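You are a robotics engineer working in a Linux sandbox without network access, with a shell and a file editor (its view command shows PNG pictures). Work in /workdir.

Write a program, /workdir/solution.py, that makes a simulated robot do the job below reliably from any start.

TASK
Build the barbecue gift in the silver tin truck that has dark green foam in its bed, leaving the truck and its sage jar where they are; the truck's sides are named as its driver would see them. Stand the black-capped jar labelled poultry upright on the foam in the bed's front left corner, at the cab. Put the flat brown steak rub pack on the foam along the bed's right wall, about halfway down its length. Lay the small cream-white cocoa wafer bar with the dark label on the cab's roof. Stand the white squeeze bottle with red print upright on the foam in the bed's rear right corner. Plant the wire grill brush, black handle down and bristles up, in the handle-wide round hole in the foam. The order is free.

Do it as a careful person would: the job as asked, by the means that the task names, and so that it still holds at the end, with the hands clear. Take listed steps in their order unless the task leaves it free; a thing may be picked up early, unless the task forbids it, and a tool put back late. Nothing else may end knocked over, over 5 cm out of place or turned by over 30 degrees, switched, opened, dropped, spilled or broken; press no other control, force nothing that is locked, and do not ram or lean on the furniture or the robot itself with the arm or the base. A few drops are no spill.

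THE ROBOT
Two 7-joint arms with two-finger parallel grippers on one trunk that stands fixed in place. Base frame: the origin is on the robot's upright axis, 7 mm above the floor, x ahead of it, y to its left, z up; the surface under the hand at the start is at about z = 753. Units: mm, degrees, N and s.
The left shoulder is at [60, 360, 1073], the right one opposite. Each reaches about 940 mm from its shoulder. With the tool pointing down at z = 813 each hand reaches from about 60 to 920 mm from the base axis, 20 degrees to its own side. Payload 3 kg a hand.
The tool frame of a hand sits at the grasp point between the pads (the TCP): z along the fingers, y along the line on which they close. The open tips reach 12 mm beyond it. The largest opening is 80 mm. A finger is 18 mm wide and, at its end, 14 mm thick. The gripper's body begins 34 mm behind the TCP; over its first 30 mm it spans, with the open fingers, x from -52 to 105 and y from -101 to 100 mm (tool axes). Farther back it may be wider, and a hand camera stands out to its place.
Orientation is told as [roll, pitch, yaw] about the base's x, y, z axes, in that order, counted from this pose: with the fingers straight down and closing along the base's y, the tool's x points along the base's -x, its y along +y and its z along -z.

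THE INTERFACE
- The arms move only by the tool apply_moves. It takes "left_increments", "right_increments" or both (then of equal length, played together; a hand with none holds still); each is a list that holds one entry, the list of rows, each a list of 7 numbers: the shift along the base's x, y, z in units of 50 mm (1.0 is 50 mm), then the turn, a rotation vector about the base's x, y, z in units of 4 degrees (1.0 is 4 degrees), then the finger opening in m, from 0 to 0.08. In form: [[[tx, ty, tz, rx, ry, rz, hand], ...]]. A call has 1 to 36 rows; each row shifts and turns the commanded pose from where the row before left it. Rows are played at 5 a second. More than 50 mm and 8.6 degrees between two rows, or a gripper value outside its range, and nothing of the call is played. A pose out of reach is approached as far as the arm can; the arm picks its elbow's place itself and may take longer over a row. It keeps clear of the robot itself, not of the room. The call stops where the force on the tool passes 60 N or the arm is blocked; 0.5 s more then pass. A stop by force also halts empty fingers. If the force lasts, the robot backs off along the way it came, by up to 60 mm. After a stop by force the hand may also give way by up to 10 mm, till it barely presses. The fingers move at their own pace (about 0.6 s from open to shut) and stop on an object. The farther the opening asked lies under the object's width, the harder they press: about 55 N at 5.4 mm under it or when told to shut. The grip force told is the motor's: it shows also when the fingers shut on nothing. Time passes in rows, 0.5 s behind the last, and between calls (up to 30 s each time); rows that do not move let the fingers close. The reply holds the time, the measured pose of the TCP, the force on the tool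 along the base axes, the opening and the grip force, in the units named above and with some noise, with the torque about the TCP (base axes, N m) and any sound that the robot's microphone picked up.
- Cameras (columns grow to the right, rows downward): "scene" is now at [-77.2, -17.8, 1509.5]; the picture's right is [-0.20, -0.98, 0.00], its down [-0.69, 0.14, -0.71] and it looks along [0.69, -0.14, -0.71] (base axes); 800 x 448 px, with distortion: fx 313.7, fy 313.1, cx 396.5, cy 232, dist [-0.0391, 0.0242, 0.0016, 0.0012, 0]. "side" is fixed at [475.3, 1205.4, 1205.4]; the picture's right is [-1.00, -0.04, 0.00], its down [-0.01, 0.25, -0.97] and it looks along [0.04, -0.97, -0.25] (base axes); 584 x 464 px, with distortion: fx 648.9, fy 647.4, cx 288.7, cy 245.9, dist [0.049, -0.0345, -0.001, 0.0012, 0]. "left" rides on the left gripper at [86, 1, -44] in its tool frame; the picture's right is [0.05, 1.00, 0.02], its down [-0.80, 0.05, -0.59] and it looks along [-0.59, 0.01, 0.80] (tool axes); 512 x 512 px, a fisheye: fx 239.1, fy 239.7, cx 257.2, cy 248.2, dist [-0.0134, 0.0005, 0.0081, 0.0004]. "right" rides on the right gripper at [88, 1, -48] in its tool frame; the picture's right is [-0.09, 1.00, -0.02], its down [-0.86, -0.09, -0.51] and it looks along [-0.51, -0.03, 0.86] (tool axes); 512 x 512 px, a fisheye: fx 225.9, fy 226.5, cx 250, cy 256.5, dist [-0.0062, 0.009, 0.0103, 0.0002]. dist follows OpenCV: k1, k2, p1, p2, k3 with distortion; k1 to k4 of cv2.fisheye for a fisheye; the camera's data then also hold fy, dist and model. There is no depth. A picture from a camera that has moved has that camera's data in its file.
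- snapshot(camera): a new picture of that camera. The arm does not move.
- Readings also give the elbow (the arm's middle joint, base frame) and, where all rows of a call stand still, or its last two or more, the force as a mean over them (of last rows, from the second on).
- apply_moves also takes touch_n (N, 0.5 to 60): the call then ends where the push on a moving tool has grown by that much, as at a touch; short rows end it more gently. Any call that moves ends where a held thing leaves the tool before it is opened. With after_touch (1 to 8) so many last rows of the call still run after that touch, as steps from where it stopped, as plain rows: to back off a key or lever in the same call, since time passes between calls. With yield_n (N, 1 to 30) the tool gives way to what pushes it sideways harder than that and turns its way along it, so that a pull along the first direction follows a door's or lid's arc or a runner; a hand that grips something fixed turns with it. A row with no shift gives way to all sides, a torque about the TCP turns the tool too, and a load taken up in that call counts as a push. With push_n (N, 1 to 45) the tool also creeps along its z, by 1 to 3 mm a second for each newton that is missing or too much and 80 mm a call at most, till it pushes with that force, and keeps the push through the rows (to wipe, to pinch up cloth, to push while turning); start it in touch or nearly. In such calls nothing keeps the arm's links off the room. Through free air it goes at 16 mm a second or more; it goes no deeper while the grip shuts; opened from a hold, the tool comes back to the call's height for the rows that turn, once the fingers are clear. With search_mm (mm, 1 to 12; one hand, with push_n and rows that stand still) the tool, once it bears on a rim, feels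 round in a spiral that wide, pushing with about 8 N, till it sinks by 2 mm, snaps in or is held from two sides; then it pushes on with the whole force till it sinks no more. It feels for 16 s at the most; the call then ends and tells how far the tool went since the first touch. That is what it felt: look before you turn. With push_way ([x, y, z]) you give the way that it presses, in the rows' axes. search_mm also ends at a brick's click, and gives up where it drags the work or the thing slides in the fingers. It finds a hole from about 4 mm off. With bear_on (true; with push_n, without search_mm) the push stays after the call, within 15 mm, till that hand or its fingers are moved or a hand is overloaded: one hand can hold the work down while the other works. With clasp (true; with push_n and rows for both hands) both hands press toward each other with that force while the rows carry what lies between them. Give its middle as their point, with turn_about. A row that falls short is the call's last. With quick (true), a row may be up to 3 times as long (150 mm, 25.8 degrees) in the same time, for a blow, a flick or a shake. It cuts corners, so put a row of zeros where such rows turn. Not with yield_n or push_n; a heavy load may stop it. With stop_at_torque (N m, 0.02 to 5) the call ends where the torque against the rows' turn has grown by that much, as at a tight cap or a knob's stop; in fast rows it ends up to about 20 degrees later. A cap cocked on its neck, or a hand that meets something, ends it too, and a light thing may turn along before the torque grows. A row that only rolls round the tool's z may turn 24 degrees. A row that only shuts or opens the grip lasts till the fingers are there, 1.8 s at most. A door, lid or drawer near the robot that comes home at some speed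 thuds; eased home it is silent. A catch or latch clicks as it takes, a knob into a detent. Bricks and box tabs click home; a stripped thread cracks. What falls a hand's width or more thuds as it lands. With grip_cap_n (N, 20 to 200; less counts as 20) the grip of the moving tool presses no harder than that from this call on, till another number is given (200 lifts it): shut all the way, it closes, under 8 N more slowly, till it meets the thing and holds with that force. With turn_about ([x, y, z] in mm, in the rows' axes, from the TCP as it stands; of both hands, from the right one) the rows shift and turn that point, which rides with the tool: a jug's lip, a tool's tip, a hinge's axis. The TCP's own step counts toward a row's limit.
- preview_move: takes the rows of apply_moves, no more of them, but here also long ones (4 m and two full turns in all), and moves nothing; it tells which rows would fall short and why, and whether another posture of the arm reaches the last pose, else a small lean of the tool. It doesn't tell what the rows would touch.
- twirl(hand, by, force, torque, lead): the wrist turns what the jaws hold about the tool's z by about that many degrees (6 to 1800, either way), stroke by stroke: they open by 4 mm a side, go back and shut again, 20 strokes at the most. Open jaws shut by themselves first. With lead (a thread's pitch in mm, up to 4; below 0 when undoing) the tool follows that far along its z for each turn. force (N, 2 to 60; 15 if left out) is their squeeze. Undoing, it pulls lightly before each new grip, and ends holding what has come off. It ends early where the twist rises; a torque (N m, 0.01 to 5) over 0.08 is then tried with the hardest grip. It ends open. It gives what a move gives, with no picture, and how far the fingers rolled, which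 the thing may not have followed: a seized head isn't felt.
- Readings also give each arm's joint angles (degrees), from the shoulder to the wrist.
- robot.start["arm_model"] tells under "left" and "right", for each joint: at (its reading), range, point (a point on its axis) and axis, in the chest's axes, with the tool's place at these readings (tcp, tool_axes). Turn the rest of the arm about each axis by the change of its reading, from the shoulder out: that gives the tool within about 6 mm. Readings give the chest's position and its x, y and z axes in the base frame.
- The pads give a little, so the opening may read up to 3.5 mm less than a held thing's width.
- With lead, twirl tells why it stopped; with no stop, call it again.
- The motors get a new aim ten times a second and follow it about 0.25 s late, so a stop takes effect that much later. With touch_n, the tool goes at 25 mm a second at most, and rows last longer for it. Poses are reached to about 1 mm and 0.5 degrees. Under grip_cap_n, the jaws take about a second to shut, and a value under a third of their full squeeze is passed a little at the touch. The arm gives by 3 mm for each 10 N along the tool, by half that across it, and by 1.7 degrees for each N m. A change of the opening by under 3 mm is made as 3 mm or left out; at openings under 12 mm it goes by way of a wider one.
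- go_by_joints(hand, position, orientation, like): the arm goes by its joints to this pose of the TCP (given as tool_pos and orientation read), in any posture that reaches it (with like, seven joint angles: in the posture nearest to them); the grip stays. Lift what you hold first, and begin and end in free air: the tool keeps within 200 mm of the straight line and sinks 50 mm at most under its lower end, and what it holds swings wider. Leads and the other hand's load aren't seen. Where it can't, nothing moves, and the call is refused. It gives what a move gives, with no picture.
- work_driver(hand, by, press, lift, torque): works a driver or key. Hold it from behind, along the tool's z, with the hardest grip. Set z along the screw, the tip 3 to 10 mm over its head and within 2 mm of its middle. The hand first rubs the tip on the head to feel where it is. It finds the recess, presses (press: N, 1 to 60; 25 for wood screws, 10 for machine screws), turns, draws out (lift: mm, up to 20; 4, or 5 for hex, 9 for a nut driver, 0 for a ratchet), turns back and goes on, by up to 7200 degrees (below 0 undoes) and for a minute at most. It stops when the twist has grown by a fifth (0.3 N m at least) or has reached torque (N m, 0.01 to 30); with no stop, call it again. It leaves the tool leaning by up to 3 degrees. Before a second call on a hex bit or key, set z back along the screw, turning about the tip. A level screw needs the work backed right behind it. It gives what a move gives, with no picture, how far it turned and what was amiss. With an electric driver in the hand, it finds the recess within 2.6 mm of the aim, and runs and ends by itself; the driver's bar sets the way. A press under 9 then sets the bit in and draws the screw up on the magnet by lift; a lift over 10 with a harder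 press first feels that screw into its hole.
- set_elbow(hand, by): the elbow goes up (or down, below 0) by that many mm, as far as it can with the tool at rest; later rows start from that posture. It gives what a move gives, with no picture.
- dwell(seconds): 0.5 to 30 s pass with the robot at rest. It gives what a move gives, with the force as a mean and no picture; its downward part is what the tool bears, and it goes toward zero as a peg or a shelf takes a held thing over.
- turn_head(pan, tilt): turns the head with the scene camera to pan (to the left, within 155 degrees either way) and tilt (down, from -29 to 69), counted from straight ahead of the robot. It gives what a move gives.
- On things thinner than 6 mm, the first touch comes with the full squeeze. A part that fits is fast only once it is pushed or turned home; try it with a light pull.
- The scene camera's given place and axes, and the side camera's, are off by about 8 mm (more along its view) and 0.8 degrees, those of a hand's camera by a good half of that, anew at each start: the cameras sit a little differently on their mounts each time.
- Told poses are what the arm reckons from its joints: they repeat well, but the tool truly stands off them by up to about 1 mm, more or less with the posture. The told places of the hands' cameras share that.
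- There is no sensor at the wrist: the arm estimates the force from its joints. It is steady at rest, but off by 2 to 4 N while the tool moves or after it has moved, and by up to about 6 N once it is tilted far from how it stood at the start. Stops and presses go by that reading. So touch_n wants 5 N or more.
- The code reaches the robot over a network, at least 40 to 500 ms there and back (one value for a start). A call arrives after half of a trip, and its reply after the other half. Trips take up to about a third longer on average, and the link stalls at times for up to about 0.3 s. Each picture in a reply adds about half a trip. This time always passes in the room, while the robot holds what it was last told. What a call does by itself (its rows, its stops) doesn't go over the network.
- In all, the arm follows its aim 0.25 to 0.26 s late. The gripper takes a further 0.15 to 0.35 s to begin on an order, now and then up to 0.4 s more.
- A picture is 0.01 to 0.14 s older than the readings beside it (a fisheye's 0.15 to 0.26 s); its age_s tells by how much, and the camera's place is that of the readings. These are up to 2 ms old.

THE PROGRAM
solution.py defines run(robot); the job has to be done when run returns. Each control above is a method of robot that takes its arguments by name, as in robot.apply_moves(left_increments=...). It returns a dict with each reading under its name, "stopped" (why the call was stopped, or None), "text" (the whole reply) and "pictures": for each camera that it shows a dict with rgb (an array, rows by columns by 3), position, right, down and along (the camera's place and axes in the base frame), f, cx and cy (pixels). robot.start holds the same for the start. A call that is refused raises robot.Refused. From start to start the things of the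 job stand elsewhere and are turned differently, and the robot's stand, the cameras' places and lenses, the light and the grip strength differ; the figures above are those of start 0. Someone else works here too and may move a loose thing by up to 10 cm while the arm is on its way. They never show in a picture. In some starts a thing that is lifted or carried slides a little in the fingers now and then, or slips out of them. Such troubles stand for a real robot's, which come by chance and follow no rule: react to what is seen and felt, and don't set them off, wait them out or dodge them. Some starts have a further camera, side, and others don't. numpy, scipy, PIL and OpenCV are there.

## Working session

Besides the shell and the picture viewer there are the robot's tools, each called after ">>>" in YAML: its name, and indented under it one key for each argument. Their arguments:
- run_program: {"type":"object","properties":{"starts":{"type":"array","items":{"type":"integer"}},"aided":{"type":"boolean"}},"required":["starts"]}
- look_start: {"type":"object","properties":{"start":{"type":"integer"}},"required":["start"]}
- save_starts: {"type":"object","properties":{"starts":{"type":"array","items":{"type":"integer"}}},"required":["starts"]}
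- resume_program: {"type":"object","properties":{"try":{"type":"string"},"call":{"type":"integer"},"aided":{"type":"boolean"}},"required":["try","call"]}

Start 0 reads:
t: 0.0
left_tool_pos: [541.0, 261.7, 1073.7]
left_orientation: [0.0, 0.1, 0.1]
left_wrist_force: [0.0, 0.0, 0.0]
left_torque: [0.0, 0.0, 0.0]
left_opening: 80.1
left_grasp_force: 0.0
left_joint angles: [6.2, -9.7, 5.2, 129.2, 1.0, 60.5, 10.8]
left_elbow: [87.1, 350.1, 1397.9]
right_tool_pos: [587.4, -226.9, 1111.3]
right_orientation: [0.0, 0.0, 0.1]
right_wrist_force: [0.0, 0.0, 0.0]
right_torque: [0.0, 0.0, 0.0]
right_opening: 80.1
right_grasp_force: 0.0
right_joint angles: [9.4, -2.2, 4.7, 115.2, 0.1, 67.0, 13.9]
right_elbow: [127.9, -342.1, 1391.8]
chest position: [-0.0, -0.1, 1073.0]
chest axes: [[1.0, 0.0001, 0.0], [-0.0001, 1.0, 0.0], [0.0, 0.0, 1.0]]
head pan, tilt: [-11.6, 45.1]
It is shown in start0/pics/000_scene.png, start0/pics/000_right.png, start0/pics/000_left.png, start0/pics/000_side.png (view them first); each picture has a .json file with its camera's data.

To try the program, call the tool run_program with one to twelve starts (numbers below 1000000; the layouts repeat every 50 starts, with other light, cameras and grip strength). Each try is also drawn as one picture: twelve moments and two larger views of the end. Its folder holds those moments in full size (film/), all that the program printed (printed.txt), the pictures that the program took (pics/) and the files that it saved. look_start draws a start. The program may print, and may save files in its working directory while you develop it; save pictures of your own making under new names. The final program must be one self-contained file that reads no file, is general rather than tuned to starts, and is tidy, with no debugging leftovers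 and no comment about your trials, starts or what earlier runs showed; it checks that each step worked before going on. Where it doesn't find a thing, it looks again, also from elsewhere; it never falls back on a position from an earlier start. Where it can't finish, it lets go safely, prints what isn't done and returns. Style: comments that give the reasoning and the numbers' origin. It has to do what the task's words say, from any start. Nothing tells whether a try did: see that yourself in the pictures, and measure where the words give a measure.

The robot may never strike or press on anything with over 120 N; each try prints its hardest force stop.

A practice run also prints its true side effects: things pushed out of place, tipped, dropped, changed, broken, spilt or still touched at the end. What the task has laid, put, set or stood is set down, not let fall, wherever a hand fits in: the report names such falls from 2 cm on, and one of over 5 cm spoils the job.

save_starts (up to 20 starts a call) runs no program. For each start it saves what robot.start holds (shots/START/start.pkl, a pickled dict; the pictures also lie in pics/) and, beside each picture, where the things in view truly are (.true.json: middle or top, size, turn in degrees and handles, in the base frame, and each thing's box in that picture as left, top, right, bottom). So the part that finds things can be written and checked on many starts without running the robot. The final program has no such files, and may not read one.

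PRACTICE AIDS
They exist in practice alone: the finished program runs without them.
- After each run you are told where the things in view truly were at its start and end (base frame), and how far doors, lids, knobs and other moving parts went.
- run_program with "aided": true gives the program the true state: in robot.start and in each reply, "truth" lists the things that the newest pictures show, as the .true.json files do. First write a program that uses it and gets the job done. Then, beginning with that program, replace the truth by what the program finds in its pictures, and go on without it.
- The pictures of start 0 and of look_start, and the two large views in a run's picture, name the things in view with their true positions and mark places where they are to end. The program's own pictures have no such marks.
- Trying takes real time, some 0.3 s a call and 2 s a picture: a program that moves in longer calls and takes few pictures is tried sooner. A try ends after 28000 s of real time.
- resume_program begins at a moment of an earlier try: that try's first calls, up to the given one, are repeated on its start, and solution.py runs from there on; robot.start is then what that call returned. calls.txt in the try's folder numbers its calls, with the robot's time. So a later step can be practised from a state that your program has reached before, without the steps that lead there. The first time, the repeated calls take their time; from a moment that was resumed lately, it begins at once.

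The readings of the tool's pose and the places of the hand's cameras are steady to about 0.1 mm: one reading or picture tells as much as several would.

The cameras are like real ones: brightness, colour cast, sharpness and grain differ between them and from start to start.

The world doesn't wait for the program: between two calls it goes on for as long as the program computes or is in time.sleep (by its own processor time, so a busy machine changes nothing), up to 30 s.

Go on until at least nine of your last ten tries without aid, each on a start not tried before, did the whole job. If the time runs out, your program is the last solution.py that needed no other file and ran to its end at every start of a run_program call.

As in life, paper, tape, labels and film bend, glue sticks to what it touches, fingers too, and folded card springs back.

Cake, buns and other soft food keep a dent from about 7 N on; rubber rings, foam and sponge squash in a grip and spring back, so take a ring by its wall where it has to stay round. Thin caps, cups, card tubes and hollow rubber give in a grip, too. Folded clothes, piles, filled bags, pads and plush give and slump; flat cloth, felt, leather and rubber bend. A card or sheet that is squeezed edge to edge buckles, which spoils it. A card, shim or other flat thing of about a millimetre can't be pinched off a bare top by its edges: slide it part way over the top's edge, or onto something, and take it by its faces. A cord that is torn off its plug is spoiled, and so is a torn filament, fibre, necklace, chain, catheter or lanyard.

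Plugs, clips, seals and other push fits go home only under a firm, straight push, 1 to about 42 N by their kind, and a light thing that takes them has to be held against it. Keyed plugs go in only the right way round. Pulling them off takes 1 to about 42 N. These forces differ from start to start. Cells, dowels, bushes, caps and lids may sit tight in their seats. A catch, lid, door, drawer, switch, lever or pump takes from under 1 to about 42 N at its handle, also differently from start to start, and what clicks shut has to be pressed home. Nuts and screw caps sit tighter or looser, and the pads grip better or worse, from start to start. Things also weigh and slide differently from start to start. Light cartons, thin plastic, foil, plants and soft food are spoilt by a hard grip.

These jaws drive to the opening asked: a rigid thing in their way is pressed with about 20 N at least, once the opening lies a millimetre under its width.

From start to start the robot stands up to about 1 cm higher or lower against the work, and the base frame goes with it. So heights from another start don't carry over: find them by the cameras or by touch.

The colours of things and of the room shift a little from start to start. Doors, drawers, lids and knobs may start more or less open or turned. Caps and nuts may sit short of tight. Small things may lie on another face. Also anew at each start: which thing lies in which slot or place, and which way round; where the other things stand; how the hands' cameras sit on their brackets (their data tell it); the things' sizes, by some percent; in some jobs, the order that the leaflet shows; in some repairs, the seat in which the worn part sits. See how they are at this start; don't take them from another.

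```bash
cd /workdir; ls -laR . | head -50; cat start0/pics/*.json; nproc; free -g; python3 -c "import cv2,scipy,numpy;print(cv2.__version__,scipy.__version__,numpy.__version__)"; pip list 2>/dev/null
```

```text
.:
total 16
drwxr-xr-x  4 agent agent 4096 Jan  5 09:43 .
drwxr-xr-x 22 root  root  4096 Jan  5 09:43 ..
drwxr-xr-x  2 agent agent 4096 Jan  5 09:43 pics
drwxr-xr-x  3 agent agent 4096 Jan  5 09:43 start0

./pics:
total 8
drwxr-xr-x 2 agent agent 4096 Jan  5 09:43 .
drwxr-xr-x 4 agent agent 4096 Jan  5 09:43 ..

./start0:
total 12
drwxr-xr-x 3 agent agent 4096 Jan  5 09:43 .
drwxr-xr-x 4 agent agent 4096 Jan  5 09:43 ..
drwxr-xr-x 2 agent agent 4096 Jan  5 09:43 pics

./start0/pics:
total 1604
drwxr-xr-x 2 agent agent   4096 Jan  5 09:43 .
drwxr-xr-x 3 agent agent   4096 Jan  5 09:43 ..
-rw-r--r-- 1 agent agent    272 Jan  1  1970 000_left.json
-rw-r--r-- 1 agent agent 382434 Jan  1  1970 000_left.png
-rw-r--r-- 1 agent agent    272 Jan  1  1970 000_right.json
-rw-r--r-- 1 agent agent 350724 Jan  1  1970 000_right.png
-rw-r--r-- 1 agent agent    273 Jan  1  1970 000_scene.json
-rw-r--r-- 1 agent agent 441823 Jan  1  1970 000_scene.png
-rw-r--r-- 1 agent agent    275 Jan  1  1970 000_side.json
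-rw-r--r-- 1 agent agent 435241 Jan  1  1970 000_side.png
{"position": [454.3, 262.7, 1118.1], "right": [-0.0472, 0.9987, -0.0233], "down": [0.8045, 0.0518, 0.5916], "along": [0.592, 0.0092, -0.8059], "f": 239.1, "cx": 257.2, "cy": 248.2, "fy": 239.7, "dist": [-0.0134, 0.0005, 0.0081, 0.0004], "model": "fisheye", "age_s": 0.184}{"position": [500.3, -226.8, 1159.7], "right": [0.0921, 0.9956, 0.0188], "down": [0.8579, -0.0889, 0.506], "along": [0.5054, -0.0305, -0.8623], "f": 225.9, "cx": 250.0, "cy": 256.5, "fy": 226.5, "dist": [-0.0062, 0.009, 0.0103, 0.0002], "model": "fisheye", "age_s": 0.207}{"position": [-77.2, -17.8, 1509.5], "right": [-0.2013, -0.9795, 0.0], "down": [-0.694, 0.1426, -0.7057], "along": [0.6913, -0.1421, -0.7085], "f": 313.7, "cx": 396.5, "cy": 232.0, "fy": 313.1, "dist": [-0.0391, 0.0242, 0.0016, 0.0012, 0], "model": "radial", "age_s": 0.05}{"position": [475.3, 1205.4, 1205.4], "right": [-0.9991, -0.0422, 0.0], "down": [-0.0107, 0.2538, -0.9672], "along": [0.0409, -0.9663, -0.2541], "f": 648.9, "cx": 288.7, "cy": 245.9, "fy": 647.4, "dist": [0.049, -0.0345, -0.001, 0.0012, 0], "model": "radial", "age_s": 0.086}2
               total        used        free      shared  buff/cache   available
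Mem:               3           0           3           0           0           3
Swap:              0           0           0
4.12.0 1.16.1 2.3.5
```

View /workdir/start0/pics/000_scene.png

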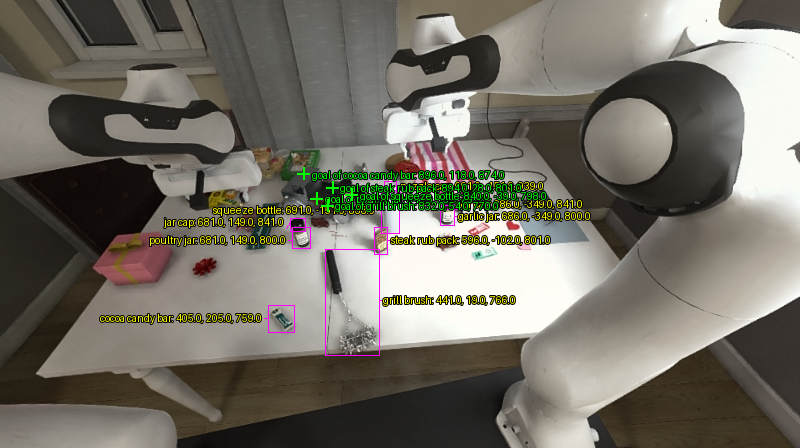

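View /workdir/start0/pics/000_right.png

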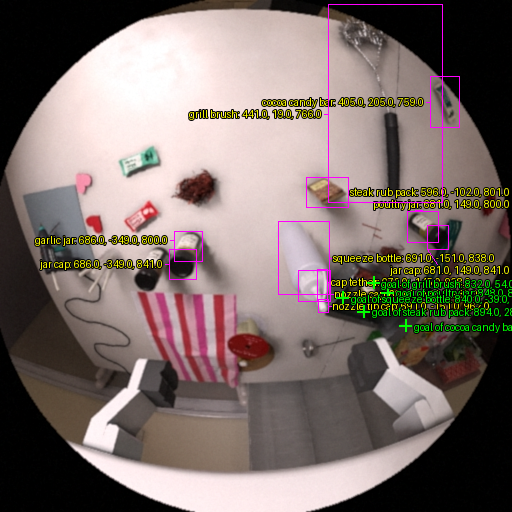

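View /workdir/start0/pics/000_left.png

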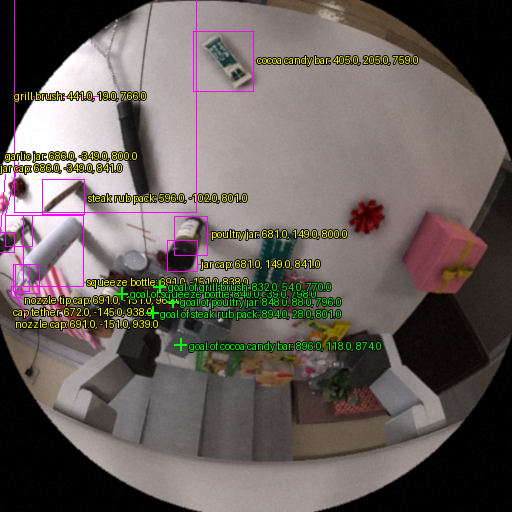

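View /workdir/start0/pics/000_side.png

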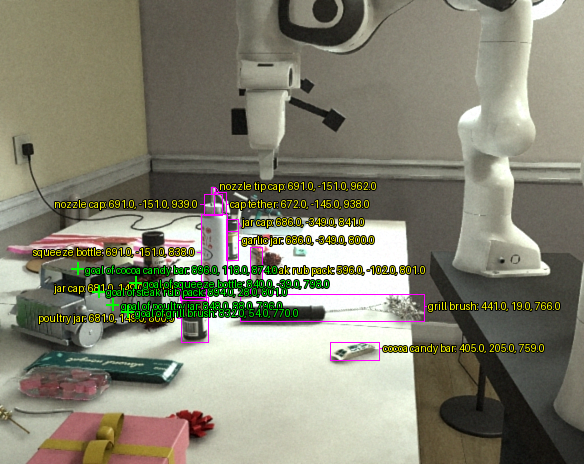

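>>> save_starts:
  starts: [0,1,2,3,4,5,6,7,8,9,10,11,12,13,14,15,16,17,18,19]

```text
shots/0: start.pkl, pics/000_scene.true.json, pics/000_right.true.json, pics/000_left.true.json, pics/000_side.true.json
shots/1: start.pkl, pics/000_scene.true.json, pics/000_right.true.json, pics/000_left.true.json, pics/000_side.true.json
shots/2: start.pkl, pics/000_scene.true.json, pics/000_right.true.json, pics/000_left.true.json, pics/000_side.true.json
shots/3: start.pkl, pics/000_scene.true.json, pics/000_right.true.json, pics/000_left.true.json, pics/000_side.true.json
shots/4: start.pkl, pics/000_scene.true.json, pics/000_right.true.json, pics/000_left.true.json, pics/000_side.true.json
shots/5: start.pkl, pics/000_scene.true.json, pics/000_right.true.json, pics/000_left.true.json, pics/000_side.true.json
shots/6: start.pkl, pics/000_scene.true.json, pics/000_right.true.json, pics/000_left.true.json, pics/000_side.true.json
shots/7: start.pkl, pics/000_scene.true.json, pics/000_right.true.json, pics/000_left.true.json, pics/000_side.true.json
shots/8: start.pkl, pics/000_scene.true.json, pics/000_right.true.json, pics/000_left.true.json, pics/000_side.true.json
shots/9: start.pkl, pics/000_scene.true.json, pics/000_right.true.json, pics/000_left.true.json, pics/000_side.true.json
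shots/10: start.pkl, pics/000_scene.true.json, pics/000_right.true.json, pics/000_left.true.json, pics/000_side.true.json
shots/11: start.pkl, pics/000_scene.true.json, pics/000_right.true.json, pics/000_left.true.json, pics/000_side.true.json
shots/12: start.pkl, pics/000_scene.true.json, pics/000_right.true.json, pics/000_left.true.json, pics/000_side.true.json
shots/13: start.pkl, pics/000_scene.true.json, pics/000_right.true.json, pics/000_left.true.json, pics/000_side.true.json
shots/14: start.pkl, pics/000_scene.true.json, pics/000_right.true.json, pics/000_left.true.json, pics/000_side.true.json
shots/15: start.pkl, pics/000_scene.true.json, pics/000_right.true.json, pics/000_left.true.json, pics/000_side.true.json
shots/16: start.pkl, pics/000_scene.true.json, pics/000_right.true.json, pics/000_left.true.json, pics/000_side.true.json
shots/17: start.pkl, pics/000_scene.true.json, pics/000_right.true.json, pics/000_left.true.json, pics/000_side.true.json
shots/18: start.pkl, pics/000_scene.true.json, pics/000_right.true.json, pics/000_left.true.json, pics/000_side.true.json
shots/19: start.pkl, pics/000_scene.true.json, pics/000_right.true.json, pics/000_left.true.json, pics/000_side.true.json
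```

```bash
cd /workdir; ls -la shots/0 shots/0/pics; python3 -c "
import json,pickle
d=json.load(open('shots/0/pics/000_scene.true.json'))
print(json.dumps(d)[:6000])
s=pickle.load(open('shots/0/start.pkl','rb'))
for k,v in s.items():
    if k!='pictures': print(k,':',v)
for k,v in s['pictures'].items():
    print(k,{a:(b if a!='rgb' else b.shape) for a,b in v.items()})
"
```

```text
shots/0:
total 3400
drwxr-xr-x  3 agent agent    4096 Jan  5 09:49 .
drwxr-xr-x 22 agent agent    4096 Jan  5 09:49 ..
drwxr-xr-x  2 agent agent    4096 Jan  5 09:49 pics
-rw-r--r--  1 agent agent 3466476 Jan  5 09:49 start.pkl

shots/0/pics:
total 1624
drwxr-xr-x 2 agent agent   4096 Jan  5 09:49 .
drwxr-xr-x 3 agent agent   4096 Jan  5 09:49 ..
-rw-r--r-- 1 agent agent    272 Jan  1  1970 000_left.json
-rw-r--r-- 1 agent agent 379095 Jan  1  1970 000_left.png
-rw-r--r-- 1 agent agent   2437 Jan  1  1970 000_left.true.json
-rw-r--r-- 1 agent agent    272 Jan  1  1970 000_right.json
-rw-r--r-- 1 agent agent 348207 Jan  1  1970 000_right.png
-rw-r--r-- 1 agent agent   2452 Jan  1  1970 000_right.true.json
-rw-r--r-- 1 agent agent    273 Jan  1  1970 000_scene.json
-rw-r--r-- 1 agent agent 443972 Jan  1  1970 000_scene.png
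-rw-r--r-- 1 agent agent   2397 Jan  1  1970 000_scene.true.json
-rw-r--r-- 1 agent agent    275 Jan  1  1970 000_side.json
-rw-r--r-- 1 agent agent 441706 Jan  1  1970 000_side.png
-rw-r--r-- 1 agent agent   2455 Jan  1  1970 000_side.true.json
{"time_s": 0.0, "things": [{"name": "poultry jar", "centre": [681.0, 149.0, 800.0], "size": [42.0, 42.0, 94.0], "yaw": -71.0, "tilt": 0, "foot_top_z": [753.0, 847.0], "box": [292, 227, 310, 248]}, {"name": "truck bed's front left corner", "top": [848.0, 88.0, 796.0], "size": [48.0, 48.0], "yaw": 61.0}, {"name": "steak rub pack", "centre": [596.0, -102.0, 801.0], "size": [40.0, 13.0, 96.0], "yaw": -66.0, "tilt": 0, "foot_top_z": [753.0, 849.0], "box": [374, 227, 387, 254]}, {"name": "truck bed's right side", "top": [894.0, 28.0, 801.0], "size": [106.0, 28.0], "yaw": 61.0}, {"name": "cocoa candy bar", "centre": [405.0, 205.0, 759.0], "size": [85.0, 28.0, 13.0], "yaw": -144.0, "tilt": 0, "foot_top_z": [753.0, 766.0], "box": [268, 305, 294, 332]}, {"name": "gift truck roof", "top": [896.0, 118.0, 874.0], "size": [50.0, 110.0], "yaw": 61.0}, {"name": "squeeze bottle", "centre": [691.0, -151.0, 838.0], "size": [53.0, 53.0, 171.0], "yaw": 126.0, "tilt": 0, "foot_top_z": [753.0, 924.0], "box": [381, 190, 399, 233]}, {"name": "truck bed's rear right corner", "top": [840.0, -39.0, 798.0], "size": [58.0, 58.0], "yaw": 61.0}, {"name": "grill brush", "centre": [441.0, 19.0, 766.0], "size": [108.0, 28.0, 349.0], "yaw": -84.0, "tilt": 91, "foot_top_z": [750.0, 782.0], "box": [325, 249, 379, 355]}, {"name": "round foam hole", "top": [832.0, 54.0, 770.0], "size": [26.0, 26.0], "yaw": 61.0}, {"name": "nozzle tip cap", "centre": [691.0, -151.0, 962.0], "size": [9.0, 10.0, 14.0], "yaw": 126.0, "tilt": 0, "foot_top_z": [955.0, 969.0]}, {"name": "cap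 tether", "centre": [672.0, -145.0, 938.0], "corners": [[686.0, -149.0, 958.0], [665.0, -142.0, 925.0], [665.0, -142.0, 925.0], [686.0, -149.0, 958.0]], "top_z": 958.0}, {"name": "nozzle cap", "centre": [691.0, -151.0, 939.0], "size": [38.0, 38.0, 53.0], "yaw": 126.0, "tilt": 0, "foot_top_z": [912.0, 965.0], "box": [384, 181, 396, 196]}, {"name": "jar cap", "centre": [681.0, 149.0, 841.0], "size": [44.0, 44.0, 20.0], "yaw": -71.0, "tilt": 0, "foot_top_z": [831.0, 852.0], "box": [290, 218, 305, 231]}, {"name": "jar cap", "centre": [686.0, -349.0, 841.0], "size": [44.0, 44.0, 20.0], "yaw": -93.0, "tilt": 0, "foot_top_z": [831.0, 852.0], "box": [442, 196, 456, 209]}, {"name": "garlic jar", "centre": [686.0, -349.0, 800.0], "size": [42.0, 42.0, 94.0], "yaw": -93.0, "tilt": 0, "foot_top_z": [753.0, 847.0], "box": [440, 205, 454, 225]}]}
stopped : None
text : t: 0.0
left_tool_pos: [541.0, 261.7, 1073.7]
left_orientation: [0.0, 0.1, 0.1]
left_wrist_force: [0.0, 0.0, 0.0]
left_torque: [0.0, 0.0, 0.0]
left_opening: 80.1
left_grasp_force: 0.0
left_joint angles: [6.2, -9.7, 5.2, 129.2, 1.0, 60.5, 10.8]
left_elbow: [87.1, 350.1, 1397.9]
right_tool_pos: [587.4, -226.9, 1111.3]
right_orientation: [0.0, 0.0, 0.1]
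right_wrist_force: [0.0, 0.0, 0.0]
right_torque: [0.0, 0.0, 0.0]
right_opening: 80.1
right_grasp_force: 0.0
right_joint angles: [9.4, -2.2, 4.7, 115.2, 0.1, 67.0, 13.9]
right_elbow: [127.9, -342.1, 1391.8]
chest position: [-0.0, -0.1, 1073.0]
chest axes: [[1.0, 0.0001, 0.0], [-0.0001, 1.0, 0.0], [0.0, 0.0, 1.0]]
head pan, tilt: [-11.6, 45.1]
t : 0.0
left_tool_pos : [541.0, 261.7, 1073.7]
left_orientation : [0.0, 0.1, 0.1]
left_wrist_force : [0.0, 0.0, 0.0]
left_torque : [0.0, 0.0, 0.0]
left_opening : 80.1
left_grasp_force : 0.0
left_joint angles : [6.2, -9.7, 5.2, 129.2, 1.0, 60.5, 10.8]
left_elbow : [87.1, 350.1, 1397.9]
right_tool_pos : [587.4, -226.9, 1111.3]
right_orientation : [0.0, 0.0, 0.1]
right_wrist_force : [0.0, 0.0, 0.0]
right_torque : [0.0, 0.0, 0.0]
right_opening : 80.1
right_grasp_force : 0.0
right_joint angles : [9.4, -2.2, 4.7, 115.2, 0.1, 67.0, 13.9]
right_elbow : [127.9, -342.1, 1391.8]
chest position : [-0.0, -0.1, 1073.0]
chest axes : [[1.0, 0.0001, 0.0], [-0.0001, 1.0, 0.0], [0.0, 0.0, 1.0]]
head pan, tilt : [-11.6, 45.1]
arm_model : {'left': {'at': [6.16, -9.69, 5.19, 129.19, 1.01, 60.54, 10.83], 'range': [[-164.0, 164.0], [-99.0, 99.0], [-164.0, 164.0], [6.0, 174.0], [-164.0, 164.0], [-33.0, 179.0], [-209.0, 119.0]], 'point': [[60.0, 360.0, 0.0], [60.0, 360.0, 0.0], [7.1, 365.7, 311.5], [86.8, 349.6, 325.3], [454.7, 278.1, 207.8], [454.7, 278.1, 207.8], [541.0, 261.6, 100.7]], 'axis': [[0.0, 0.0, -1.0], [0.1073, 0.9942, 0.0], [0.1674, -0.0181, -0.9857], [0.1955, 0.9806, 0.0152], [-0.8547, 0.1627, 0.4929], [0.187, 0.9824, -0.0001], [0.0013, -0.0001, 1.0]], 'slides': [False, False, False, False, False, False, False], 'tcp': [540.9, 261.7, 0.7], 'tool_axes': [[-1.0, -0.001, 0.0013], [-0.001, 1.0, 0.0001], [-0.0013, 0.0001, -1.0]]}, 'right': {'at': [9.4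, -2.25, 4.7, 115.19, 0.14, 67.03, 13.93], 'range': [[-164.0, 164.0], [-99.0, 99.0], [-164.0, 164.0], [6.0, 174.0], [-164.0, 164.0], [-33.0, 179.0], [-209.0, 119.0]], 'point': [[60.0, -360.0, 0.0], [60.0, -360.0, 0.0], [47.8, -362.0, 315.8], [127.7, -341.9, 319.0], [502.0, -248.2, 245.2], [502.0, -248.2, 245.2], [587.4, -226.9, 138.3]], 'axis': [[0.0, 0.0, 1.0], [-0.1633, 0.9866, 0.0], [-0.0387, -0.0064, 0.9992], [-0.2436, 0.9699, -0.0032], [0.8934, 0.2231, -0.3899], [-0.2426, 0.9701, -0.001], [0.0006, -0.0008, -1.0]], 'slides': [False, False, False, False, False, False, False], 'tcp': [587.4, -227.0, 38.3], 'tool_axes': [[-1.0, -0.002, -0.0006], [-0.002, 1.0, -0.0008], [0.0006, -0.0008, -1.0]]}}
scene {'position': array([ -77.2,  -17.8, 1509.5]), 'right': array([-0.2013, -0.9795,  0.    ]), 'down': array([-0.694 ,  0.1426, -0.7057]), 'along': array([ 0.6913, -0.1421, -0.7085]), 'f': 313.7, 'cx': 396.5, 'cy': 232.0, 'fy': 313.1, 'dist': array([-0.0391,  0.0242,  0.0016,  0.0012,  0.    ]), 'model': 'radial', 'age_s': 0.05, 'rgb': (448, 800, 3)}
right {'position': array([ 500.3, -226.8, 1159.7]), 'right': array([0.0921, 0.9956, 0.0188]), 'down': array([ 0.8579, -0.0889,  0.506 ]), 'along': array([ 0.5054, -0.0305, -0.8623]), 'f': 225.9, 'cx': 250.0, 'cy': 256.5, 'fy': 226.5, 'dist': array([-0.0062,  0.009 ,  0.0103,  0.0002]), 'model': 'fisheye', 'age_s': 0.207, 'rgb': (512, 512, 3)}
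left {'position': array([ 454.3,  262.7, 1118.1]), 'right': array([-0.0472,  0.9987, -0.0233]), 'down': array([0.8045, 0.0518, 0.5916]), 'along': array([ 0.592 ,  0.0092, -0.8059]), 'f': 239.1, 'cx': 257.2, 'cy': 248.2, 'fy': 239.7, 'dist': array([-0.0134,  0.0005,  0.0081,  0.0004]), 'model': 'fisheye', 'age_s': 0.184, 'rgb': (512, 512, 3)}
side {'position': array([ 475.3, 1205.4, 1205.4]), 'right': array([-0.9991, -0.0422,  0.    ]), 'down': array([-0.0107,  0.2538, -0.9672]), 'along': array([ 0.0409, -0.9663, -0.2541]), 'f': 648.9, 'cx': 288.7, 'cy': 245.9, 'fy': 647.4, 'dist': array([ 0.049 , -0.0345, -0.001 ,  0.0012,  0.    ]), 'model': 'radial', 'age_s': 0.086, 'rgb': (464, 584, 3)}
```

View /workdir/shots/0/pics/000_scene.png

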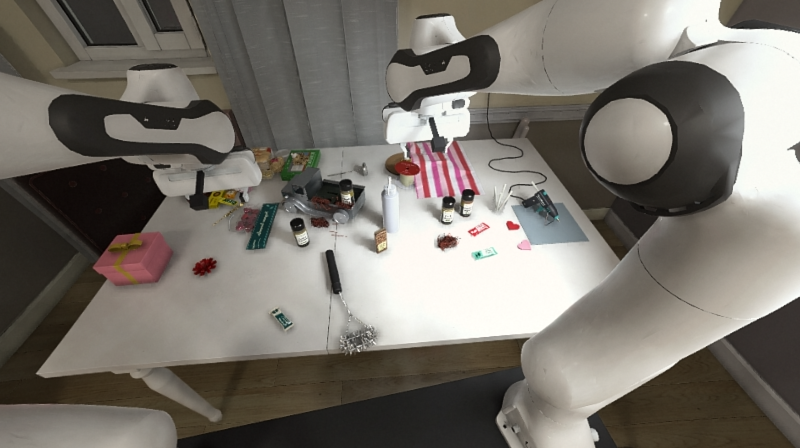

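```bash
cd /workdir; cat > summ.py <<'E'
import json,glob,sys,os,pickle
for s in sorted(map(int,os.listdir('shots'))):
    T={}
    for f in glob.glob(f'shots/{s}/pics/*.true.json'):
        for t in json.load(open(f))['things']:
            T[t['name']]=t
    print('start',s, [os.path.basename(f)[4:-4] for f in glob.glob(f'shots/{s}/pics/*.png')])
    for n,t in T.items():
        if 'cap' in n: continue
        print('   ',n.ljust(32),t.get('centre',t.get('top')),t.get('size'),t.get('yaw'),t.get('tilt'),t.get('foot_top_z'))
E
python3 summ.py | head -110
```

```text
start 0 ['scene', 'left', 'right', 'side']
    poultry jar                      [681.0, 149.0, 800.0] [42.0, 42.0, 94.0] -71.0 0 [753.0, 847.0]
    truck bed's front left corner    [848.0, 88.0, 796.0] [48.0, 48.0] 61.0 None None
    steak rub pack                   [596.0, -102.0, 801.0] [40.0, 13.0, 96.0] -66.0 0 [753.0, 849.0]
    truck bed's right side           [894.0, 28.0, 801.0] [106.0, 28.0] 61.0 None None
    cocoa candy bar                  [405.0, 205.0, 759.0] [85.0, 28.0, 13.0] -144.0 0 [753.0, 766.0]
    gift truck roof                  [896.0, 118.0, 874.0] [50.0, 110.0] 61.0 None None
    squeeze bottle                   [691.0, -151.0, 838.0] [53.0, 53.0, 171.0] 126.0 0 [753.0, 924.0]
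    truck bed's rear right corner    [840.0, -39.0, 798.0] [58.0, 58.0] 61.0 None None
    grill brush                      [441.0, 19.0, 766.0] [108.0, 28.0, 349.0] -84.0 91 [750.0, 782.0]
    round foam hole                  [832.0, 54.0, 770.0] [26.0, 26.0] 61.0 None None
    garlic jar                       [686.0, -349.0, 800.0] [42.0, 42.0, 94.0] -93.0 0 [753.0, 847.0]
start 1 ['scene', 'left', 'right', 'side']
    poultry jar                      [485.0, 264.0, 812.0] [42.0, 42.0, 94.0] -166.0 0 [765.0, 859.0]
    truck bed's front left corner    [743.0, 28.0, 808.0] [48.0, 48.0] 67.0 None None
    steak rub pack                   [315.0, -326.0, 813.0] [40.0, 13.0, 96.0] -62.0 0 [765.0, 861.0]
    truck bed's right side           [794.0, -27.0, 813.0] [106.0, 28.0] 67.0 None None
    cocoa candy bar                  [353.0, 146.0, 771.0] [85.0, 28.0, 13.0] -75.0 0 [765.0, 778.0]
    gift truck roof                  [788.0, 62.0, 886.0] [50.0, 110.0] 67.0 None None
    squeeze bottle                   [517.0, -230.0, 850.0] [53.0, 53.0, 171.0] 154.0 0 [765.0, 936.0]
    truck bed's rear right corner    [746.0, -99.0, 810.0] [58.0, 58.0] 67.0 None None
    grill brush                      [338.0, -89.0, 778.0] [108.0, 28.0, 349.0] -95.0 91 [762.0, 794.0]
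    round foam hole                  [730.0, -7.0, 782.0] [26.0, 26.0] 67.0 None None
    nougat multipack                 [667.0, 223.0, 773.0] [235.0, 63.0, 17.0] -3.0 0 [765.0, 782.0]
    stick-on gift bow                [454.0, 416.0, 775.0] [70.0, 70.0, 21.0] -69.0 0 [765.0, 786.0]
start 2 ['scene', 'left', 'right', 'side']
    poultry jar                      [519.0, 117.0, 802.0] [42.0, 42.0, 94.0] -99.0 0 [755.0, 849.0]
    truck bed's front left corner    [781.0, 61.0, 798.0] [48.0, 48.0] 65.0 None None
    steak rub pack                   [424.0, -191.0, 803.0] [40.0, 13.0, 96.0] -99.0 0 [755.0, 851.0]
    truck bed's right side           [830.0, 4.0, 803.0] [106.0, 28.0] 65.0 None None
    cocoa candy bar                  [573.0, 54.0, 762.0] [85.0, 28.0, 13.0] 168.0 0 [755.0, 768.0]
    gift truck roof                  [827.0, 94.0, 876.0] [50.0, 110.0] 65.0 None None
    squeeze bottle                   [597.0, -108.0, 841.0] [53.0, 53.0, 171.0] 75.0 0 [755.0, 926.0]
    truck bed's rear right corner    [781.0, -66.0, 800.0] [58.0, 58.0] 65.0 None None
    grill brush                      [378.0, -52.0, 768.0] [108.0, 28.0, 349.0] -94.0 91 [752.0, 784.0]
    round foam hole                  [767.0, 26.0, 772.0] [26.0, 26.0] 65.0 None None
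    nougat multipack                 [716.0, 257.0, 764.0] [235.0, 63.0, 17.0] -4.0 0 [755.0, 772.0]
start 3 ['scene', 'left', 'right', 'side']
    poultry jar                      [536.0, 222.0, 805.0] [42.0, 42.0, 94.0] 1.0 0 [758.0, 852.0]
    truck bed's front left corner    [781.0, 158.0, 801.0] [48.0, 48.0] 67.0 None None
    steak rub pack                   [392.0, -125.0, 806.0] [40.0, 13.0, 96.0] -4.0 0 [758.0, 854.0]
    truck bed's right side           [833.0, 102.0, 806.0] [106.0, 28.0] 67.0 None None
    cocoa candy bar                  [332.0, 453.0, 765.0] [85.0, 28.0, 13.0] -26.0 0 [758.0, 771.0]
    gift truck roof                  [826.0, 192.0, 879.0] [50.0, 110.0] 67.0 None None
    squeeze bottle                   [550.0, -129.0, 844.0] [53.0, 53.0, 171.0] -11.0 0 [758.0, 929.0]
    truck bed's rear right corner    [785.0, 30.0, 803.0] [58.0, 58.0] 67.0 None None
    grill brush                      [387.0, 5.0, 771.0] [108.0, 28.0, 349.0] -75.0 91 [755.0, 787.0]
    round foam hole                  [768.0, 122.0, 775.0] [26.0, 26.0] 67.0 None None
    paper shred tuft                 [553.0, -272.0, 768.0] None None None None
start 4 ['scene', 'left', 'right', 'side']
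    poultry jar                      [512.0, 307.0, 808.0] [42.0, 42.0, 94.0] -109.0 0 [761.0, 855.0]
    truck bed's front left corner    [762.0, 68.0, 804.0] [48.0, 48.0] 67.0 None None
    steak rub pack                   [442.0, -285.0, 809.0] [40.0, 13.0, 96.0] -146.0 0 [761.0, 857.0]
    truck bed's right side           [813.0, 12.0, 809.0] [106.0, 28.0] 67.0 None None
    cocoa candy bar                  [346.0, 211.0, 767.0] [85.0, 28.0, 13.0] -39.0 0 [761.0, 774.0]
    gift truck roof                  [807.0, 102.0, 882.0] [50.0, 110.0] 67.0 None None
    squeeze bottle                   [514.0, -204.0, 846.0] [53.0, 53.0, 171.0] 158.0 0 [761.0, 932.0]
    truck bed's rear right corner    [766.0, -60.0, 806.0] [58.0, 58.0] 67.0 None None
    grill brush                      [363.0, -92.0, 773.0] [108.0, 28.0, 349.0] -76.0 91 [758.0, 789.0]
    round foam hole                  [749.0, 32.0, 778.0] [26.0, 26.0] 67.0 None None
start 5 ['scene', 'left', 'right', 'side']
    poultry jar                      [558.0, 222.0, 805.0] [42.0, 42.0, 94.0] -44.0 0 [758.0, 852.0]
    truck bed's front left corner    [806.0, 106.0, 801.0] [48.0, 48.0] 67.0 None None
    steak rub pack                   [335.0, -406.0, 806.0] [40.0, 13.0, 96.0] -1.0 0 [758.0, 854.0]
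    truck bed's right side           [857.0, 51.0, 806.0] [106.0, 28.0] 67.0 None None
    cocoa candy bar                  [547.0, 365.0, 764.0] [85.0, 28.0, 13.0] 145.0 0 [758.0, 771.0]
    gift truck roof                  [850.0, 141.0, 879.0] [50.0, 110.0] 67.0 None None
    squeeze bottle                   [575.0, -211.0, 843.0] [53.0, 53.0, 171.0] -126.0 0 [758.0, 929.0]
    truck bed's rear right corner    [810.0, -21.0, 803.0] [58.0, 58.0] 67.0 None None
    grill brush                      [401.0, -13.0, 770.0] [108.0, 28.0, 349.0] -102.0 91 [754.0, 786.0]
    round foam hole                  [793.0, 71.0, 775.0] [26.0, 26.0] 67.0 None None
    paper shred tuft                 [582.0, -326.0, 768.0] None None None None
start 6 ['scene', 'left', 'right', 'side']
    poultry jar                      [594.0, 186.0, 804.0] [42.0, 42.0, 94.0] -145.0 0 [757.0, 851.0]
    truck bed's front left corner    [839.0, 142.0, 800.0] [48.0, 48.0] 66.0 None None
    steak rub pack                   [622.0, -127.0, 805.0] [40.0, 13.0, 96.0] 105.0 0 [757.0, 853.0]
    truck bed's right side           [889.0, 85.0, 805.0] [106.0, 28.0] 66.0 None None
    cocoa candy bar                  [449.0, 134.0, 764.0] [85.0, 28.0, 13.0] -52.0 0 [757.0, 770.0]
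    gift truck roof                  [884.0, 175.0, 878.0] [50.0, 110.0] 66.0 None None
    squeeze bottle                   [658.0, -7.0, 843.0] [53.0, 53.0, 171.0] -138.0 0 [757.0, 928.0]
    truck bed's rear right corner    [840.0, 14.0, 802.0] [58.0, 58.0] 66.0 None None
    grill brush                      [424.0, 2.0, 770.0] [108.0, 28.0, 349.0] -109.0 91 [754.0, 786.0]
    round foam hole                  [825.0, 106.0, 774.0] [26.0, 26.0] 66.0 None None
start 7 ['scene', 'left', 'right', 'side']
    poultry jar                      [490.0, 280.0, 805.0] [42.0, 42.0, 94.0] -34.0 0 [758.0, 852.0]
    truck bed's front left corner    [788.0, 97.0, 801.0] [48.0, 48.0] 73.0 None None
    steak rub pack                   [326.0, -259.0, 806.0] [40.0, 13.0, 96.0] 147.0 0 [758.0, 854.0]
    truck bed's right side           [844.0, 47.0, 806.0] [106.0, 28.0] 73.0 None None
    cocoa candy bar                  [451.0, 34.0, 765.0] [85.0, 28.0, 13.0] -141.0 0 [758.0, 771.0]
    gift truck roof                  [829.0, 136.0, 879.0] [50.0, 110.0] 73.0 None None
    squeeze bottle                   [615.0, -228.0, 844.0] [53.0, 53.0, 171.0] 166.0 0 [758.0, 929.0]
    truck bed's rear right corner    [804.0, -30.0, 803.0] [58.0, 58.0] 73.0 None None
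    grill brush                      [399.0, -64.0, 771.0] [108.0, 28.0, 349.0] -100.0 91 [755.0, 787.0]
    round foam hole                  [778.0, 60.0, 775.0] [26.0, 26.0] 73.0 None None
    nougat multipack                 [697.0, 283.0, 767.0] [235.0, 63.0, 17.0] 4.0 0 [758.0, 775.0]
    foil heart bag                   [683.0, 360.0, 770.0] [142.0, 63.0, 24.0] -6.0 0 [758.0, 782.0]
start 8 ['scene', 'left', 'right', 'side']
    poultry jar                      [497.0, 284.0, 799.0] [42.0, 42.0, 94.0] -113.0 0 [752.0, 846.0]
    truck bed's front left corner    [786.0, 211.0, 795.0] [48.0, 48.0] 74.0 None None
    steak rub pack                   [328.0, -339.0, 800.0] [40.0, 13.0, 96.0] -154.0 0 [752.0, 848.0]
    truck bed's right side           [844.0, 162.0, 800.0] [106.0, 28.0] 74.0 None None
    cocoa candy bar                  [546.0, 149.0, 758.0] [85.0, 28.0, 13.0] -160.0 0 [752.0, 765.0]
    gift truck roof                  [827.0, 250.0, 873.0] [50.0, 110.0] 74.0 None None
    squeeze bottle                   [613.0, -138.0, 837.0] [53.0, 53.0, 171.0] 17.0 0 [752.0, 923.0]
    truck bed's rear right corner    [805.0, 85.0, 797.0] [58.0, 58.0] 74.0 None None
    grill brush                      [404.0, 44.0, 764.0] [108.0, 28.0, 349.0] -94.0 91 [749.0, 780.0]
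    round foam hole                  [777.0, 174.0, 769.0] [26.0, 26.0] 74.0 None None
start 9 ['scene', 'left', 'right', 'side']
    poultry jar                      [562.0, 200.0, 815.0] [42.0, 42.0, 94.0] 171.0 0 [768.0, 862.0]
    truck bed's front left corner    [787.0, 75.0, 811.0] [48.0, 48.0] 63.0 None None
```

```bash
cd /workdir; mkdir -p v; python3 -c "
import cv2,numpy as np
for k in range(2):
    ims=[cv2.resize(cv2.imread(f'shots/{s}/pics/000_scene.png')[110:400,80:660],None,fx=1.5,fy=1.5,interpolation=cv2.INTER_CUBIC) for s in range(1+k*6,7+k*6)]
    cv2.imwrite(f'v/m{k}.png',np.vstack([np.hstack(ims[i:i+2]) for i in (0,2,4)]))
"
```

```text
(no output)
```

View /workdir/v/m0.png

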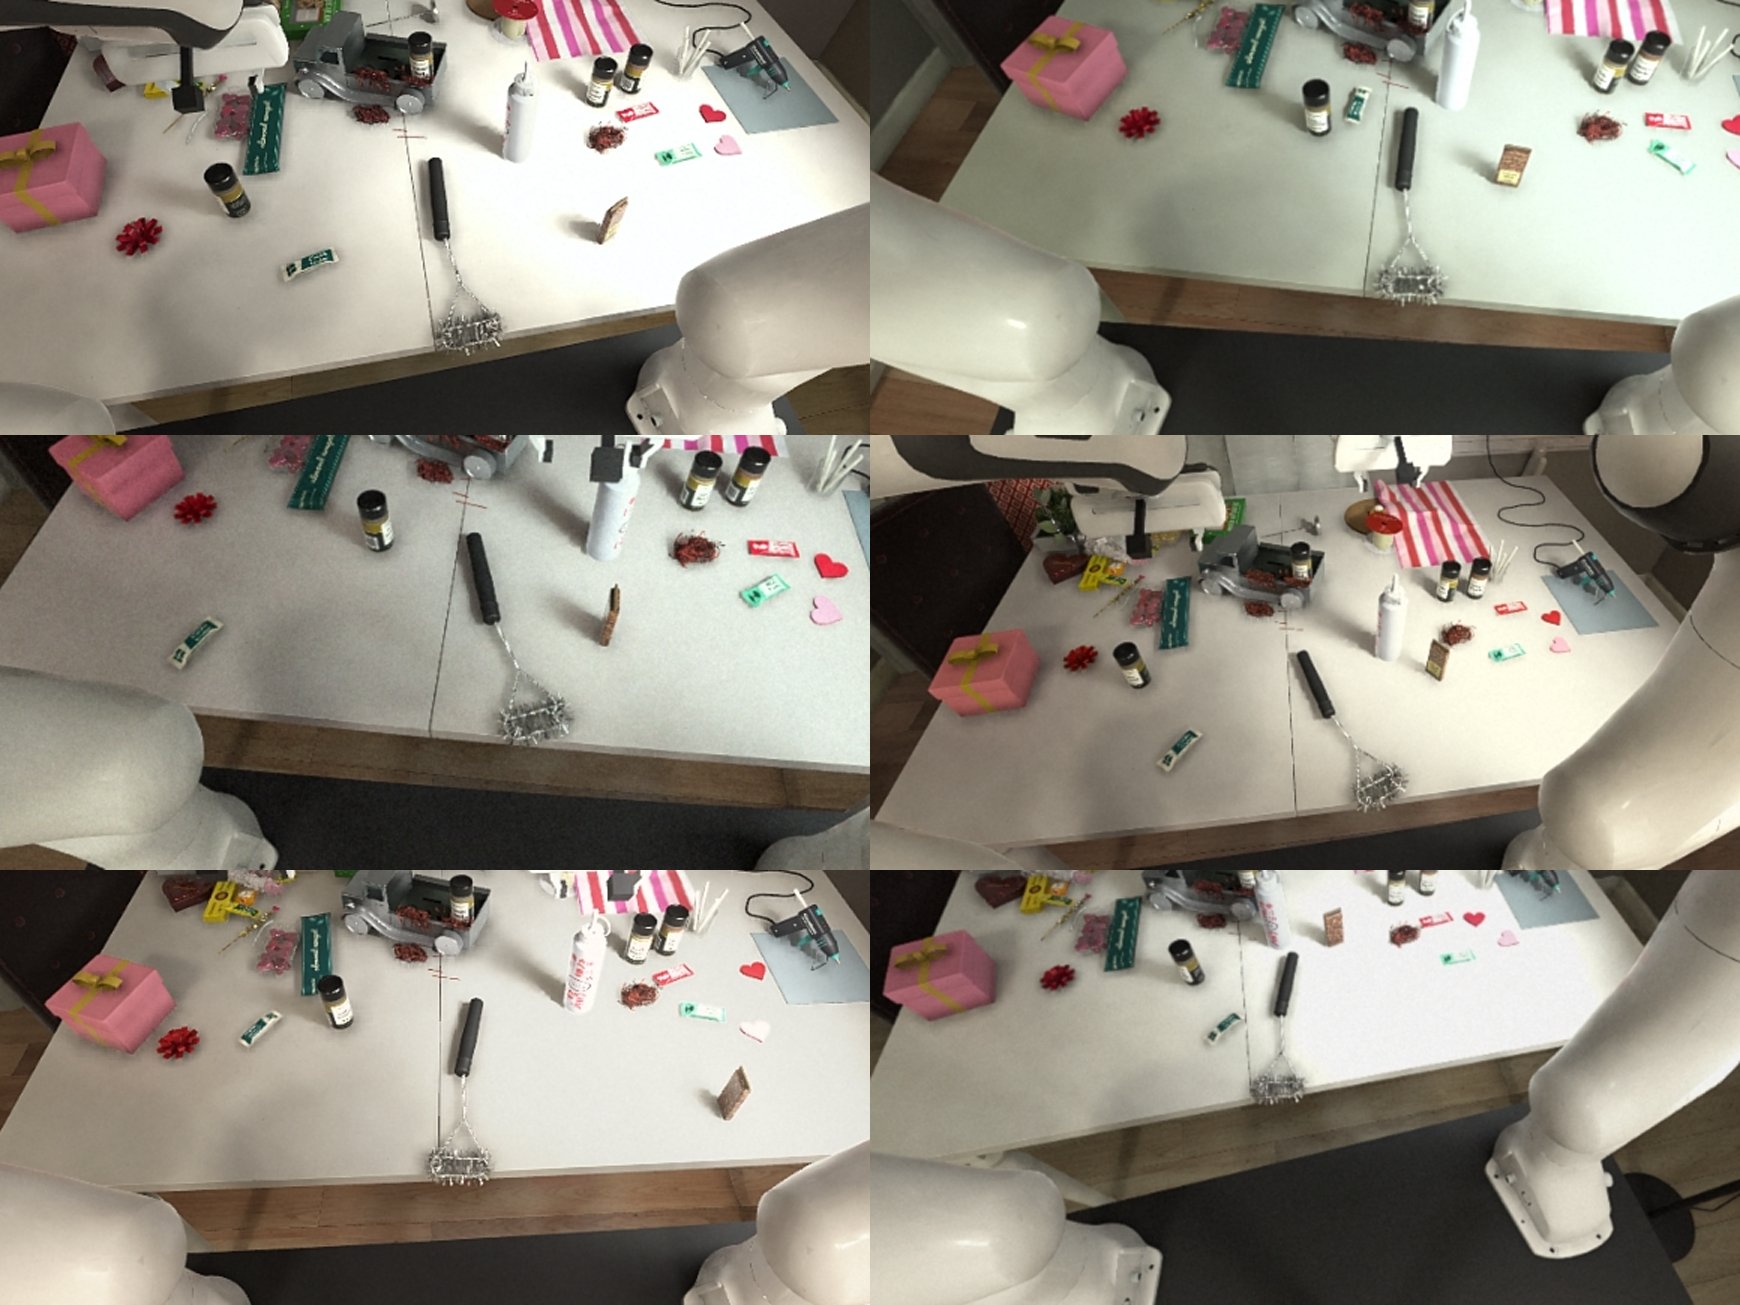

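```bash
cd /workdir; cat > summ.py <<'E'
import json,glob,sys,os,pickle,numpy as np
def truth(s):
    T={}
    for f in glob.glob(f'shots/{s}/pics/*.true.json'):
        for t in json.load(open(f))['things']:
            T[t['name']]=t
    return T
if __name__=='__main__':
  acc={};names={}
  for s in sorted(map(int,os.listdir('shots'))):
    T=truth(s)
    st=pickle.load(open(f'shots/{s}/start.pkl','rb'))
    for n in T: names[n]=T[n].get('size')
    def g(n):
        t=T.get(n)
        if not t: return '-'
        p=t.get('centre',t.get('top')); return '%4d %4d %4d'%(p[0],p[1],t['yaw'])
    print('%2d'%s,'side' in st['pictures'],T['poultry jar']['foot_top_z'][0],'|'.join(g(n) for n in ['round foam hole','poultry jar','steak rub pack','cocoa candy bar','squeeze bottle','grill brush']),T['steak rub pack']['tilt'],T['cocoa candy bar']['tilt'],st['pictures']['scene']['rgb'].shape[:2],st['pictures']['scene']['f'],st['pictures']['left']['f'],st['pictures']['left']['model'][0])
    h=T['round foam hole'];a=np.radians(h['yaw']);R=np.array([[np.cos(a),np.sin(a),0],[-np.sin(a),np.cos(a),0],[0,0,1]])
    for n,t in T.items():
        if 'top' in t: acc.setdefault(n,[]).append(R@(np.array(t['top'])-np.array(h['top'][:2]+[T['poultry jar']['foot_top_z'][0]])))
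  for n,v in acc.items(): print(n,np.mean(v,0).round(1),np.std(v,0).round(1))
  print(names)
E
python3 summ.py
```

```text
 0 True 753.0  832   54   61| 681  149  -71| 596 -102  -66| 405  205 -144| 691 -151  126| 441   19  -84 0 0 (448, 800) 313.7 239.1 f
 1 True 765.0  730   -7   67| 485  264 -166| 315 -326  -62| 353  146  -75| 517 -230  154| 338  -89  -95 0 0 (448, 800) 351.8 238.5 f
 2 True 755.0  767   26   65| 519  117  -99| 424 -191  -99| 573   54  168| 597 -108   75| 378  -52  -94 0 0 (448, 800) 377.0 225.9 f
 3 True 758.0  768  122   67| 536  222    1| 392 -125   -4| 332  453  -26| 550 -129  -11| 387    5  -75 0 0 (448, 800) 405.4 224.4 f
 4 True 761.0  749   32   67| 512  307 -109| 442 -285 -146| 346  211  -39| 514 -204  158| 363  -92  -76 0 0 (448, 800) 297.8 218.9 f
 5 True 758.0  793   71   67| 558  222  -44| 335 -406   -1| 547  365  145| 575 -211 -126| 401  -13 -102 0 0 (448, 800) 359.5 245.8 f
 6 True 757.0  825  106   66| 594  186 -145| 622 -127  105| 449  134  -52| 658   -7 -138| 424    2 -109 0 0 (448, 800) 292.4 227.3 f
 7 True 758.0  778   60   73| 490  280  -34| 326 -259  147| 451   34 -141| 615 -228  166| 399  -64 -100 0 0 (448, 800) 383.8 234.0 f
 8 True 752.0  777  174   74| 497  284 -113| 328 -339 -154| 546  149 -160| 613 -138   17| 404   44  -94 0 0 (448, 800) 325.7 225.7 f
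 9 True 768.0  772   41   63| 562  200  171| 466 -282  -89| 359  369  -47| 592 -219  127| 376  -22  -84 0 0 (448, 800) 346.5 230.2 f
10 True 760.0  754  143   68| 577  257   52| 627  -96   13| 498  147   82| 612   20  -96| 371   21  -98 0 0 (448, 800) 381.6 223.0 f
11 True 766.0  829  198   72| 588  435   -9| 514 -381   76| 372  190   14| 702  -95   96| 454   76  -72 0 0 (448, 800) 308.6 238.9 f
12 True 758.0  769  153   69| 534  381  -60| 479 -124   38| 301  427  -48| 616  -45   13| 389   33  -92 0 0 (448, 800) 304.6 229.0 f
13 True 768.0  800  208   75| 610  241 -144| 421 -152 -140| 518  384  -94| 735  -83  -25| 434   72  -82 0 0 (448, 800) 291.3 221.8 f
14 True 765.0  783   63   66| 519  181   47| 491 -260  -78| 320  326   38| 567 -139  112| 392  -49  -94 0 0 (448, 800) 398.4 215.7 f
15 True 763.0  802   36   73| 544  223   -9| 632 -112 -178| 312   48   25| 636 -293 -123| 430 -117  -66 0 0 (448, 800) 310.8 232.5 f
16 True 766.0  774   93   71| 595  146   38| 485 -352 -122| 309  305 -136| 623 -101   85| 393   -2  -87 0 0 (448, 800) 379.9 228.0 f
17 True 751.0  756   92   65| 505  377  -83| 359 -334 -133| 600  236 -117| 522 -182  -85| 372    0  -78 0 0 (448, 800) 394.6 222.4 f
18 True 757.0  755  -38   64| 498   85  -97| 578 -261  -78| 541   11  -72| 588 -169  145| 363  -97  -90 0 0 (448, 800) 352.9 242.1 f
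19 True 756.0  745  222   74| 508  488   14| 498 -280 -178| 334  316  154| 595   83 -100| 377  102  -77 0 0 (448, 800) 321.5 217.5 f
truck bed's front left corner [38.   1.9 43. ] [0.4 0.3 0. ]
truck bed's right side [  7.  -66.9  48. ] [0.4 0.4 0. ]
gift truck roof [ 87. -26. 121.] [0.3 0.5 0. ]
truck bed's rear right corner [-77.8 -51.5  45. ] [0.4 0.4 0. ]
round foam hole [ 0.  0. 17.] [0. 0. 0.]
{'poultry jar': [42.0, 42.0, 94.0], "truck bed's front left corner": [48.0, 48.0], 'steak rub pack': [40.0, 13.0, 96.0], "truck bed's right side": [106.0, 28.0], 'cocoa candy bar': [85.0, 28.0, 13.0], 'gift truck roof': [50.0, 110.0], 'squeeze bottle': [53.0, 53.0, 171.0], "truck bed's rear right corner": [58.0, 58.0], 'grill brush': [108.0, 28.0, 349.0], 'round foam hole': [26.0, 26.0], 'nozzle tip cap': [9.0, 10.0, 14.0], 'cap tether': None, 'nozzle cap': [38.0, 38.0, 53.0], 'jar cap': [44.0, 44.0, 20.0], 'garlic jar': [42.0, 42.0, 94.0], 'nougat multipack': [235.0, 63.0, 17.0], 'stick-on gift bow': [70.0, 70.0, 21.0], 'paper shred tuft': None, 'foil heart bag': [142.0, 63.0, 24.0], 'sage jar': [42.0, 42.0, 94.0]}
```

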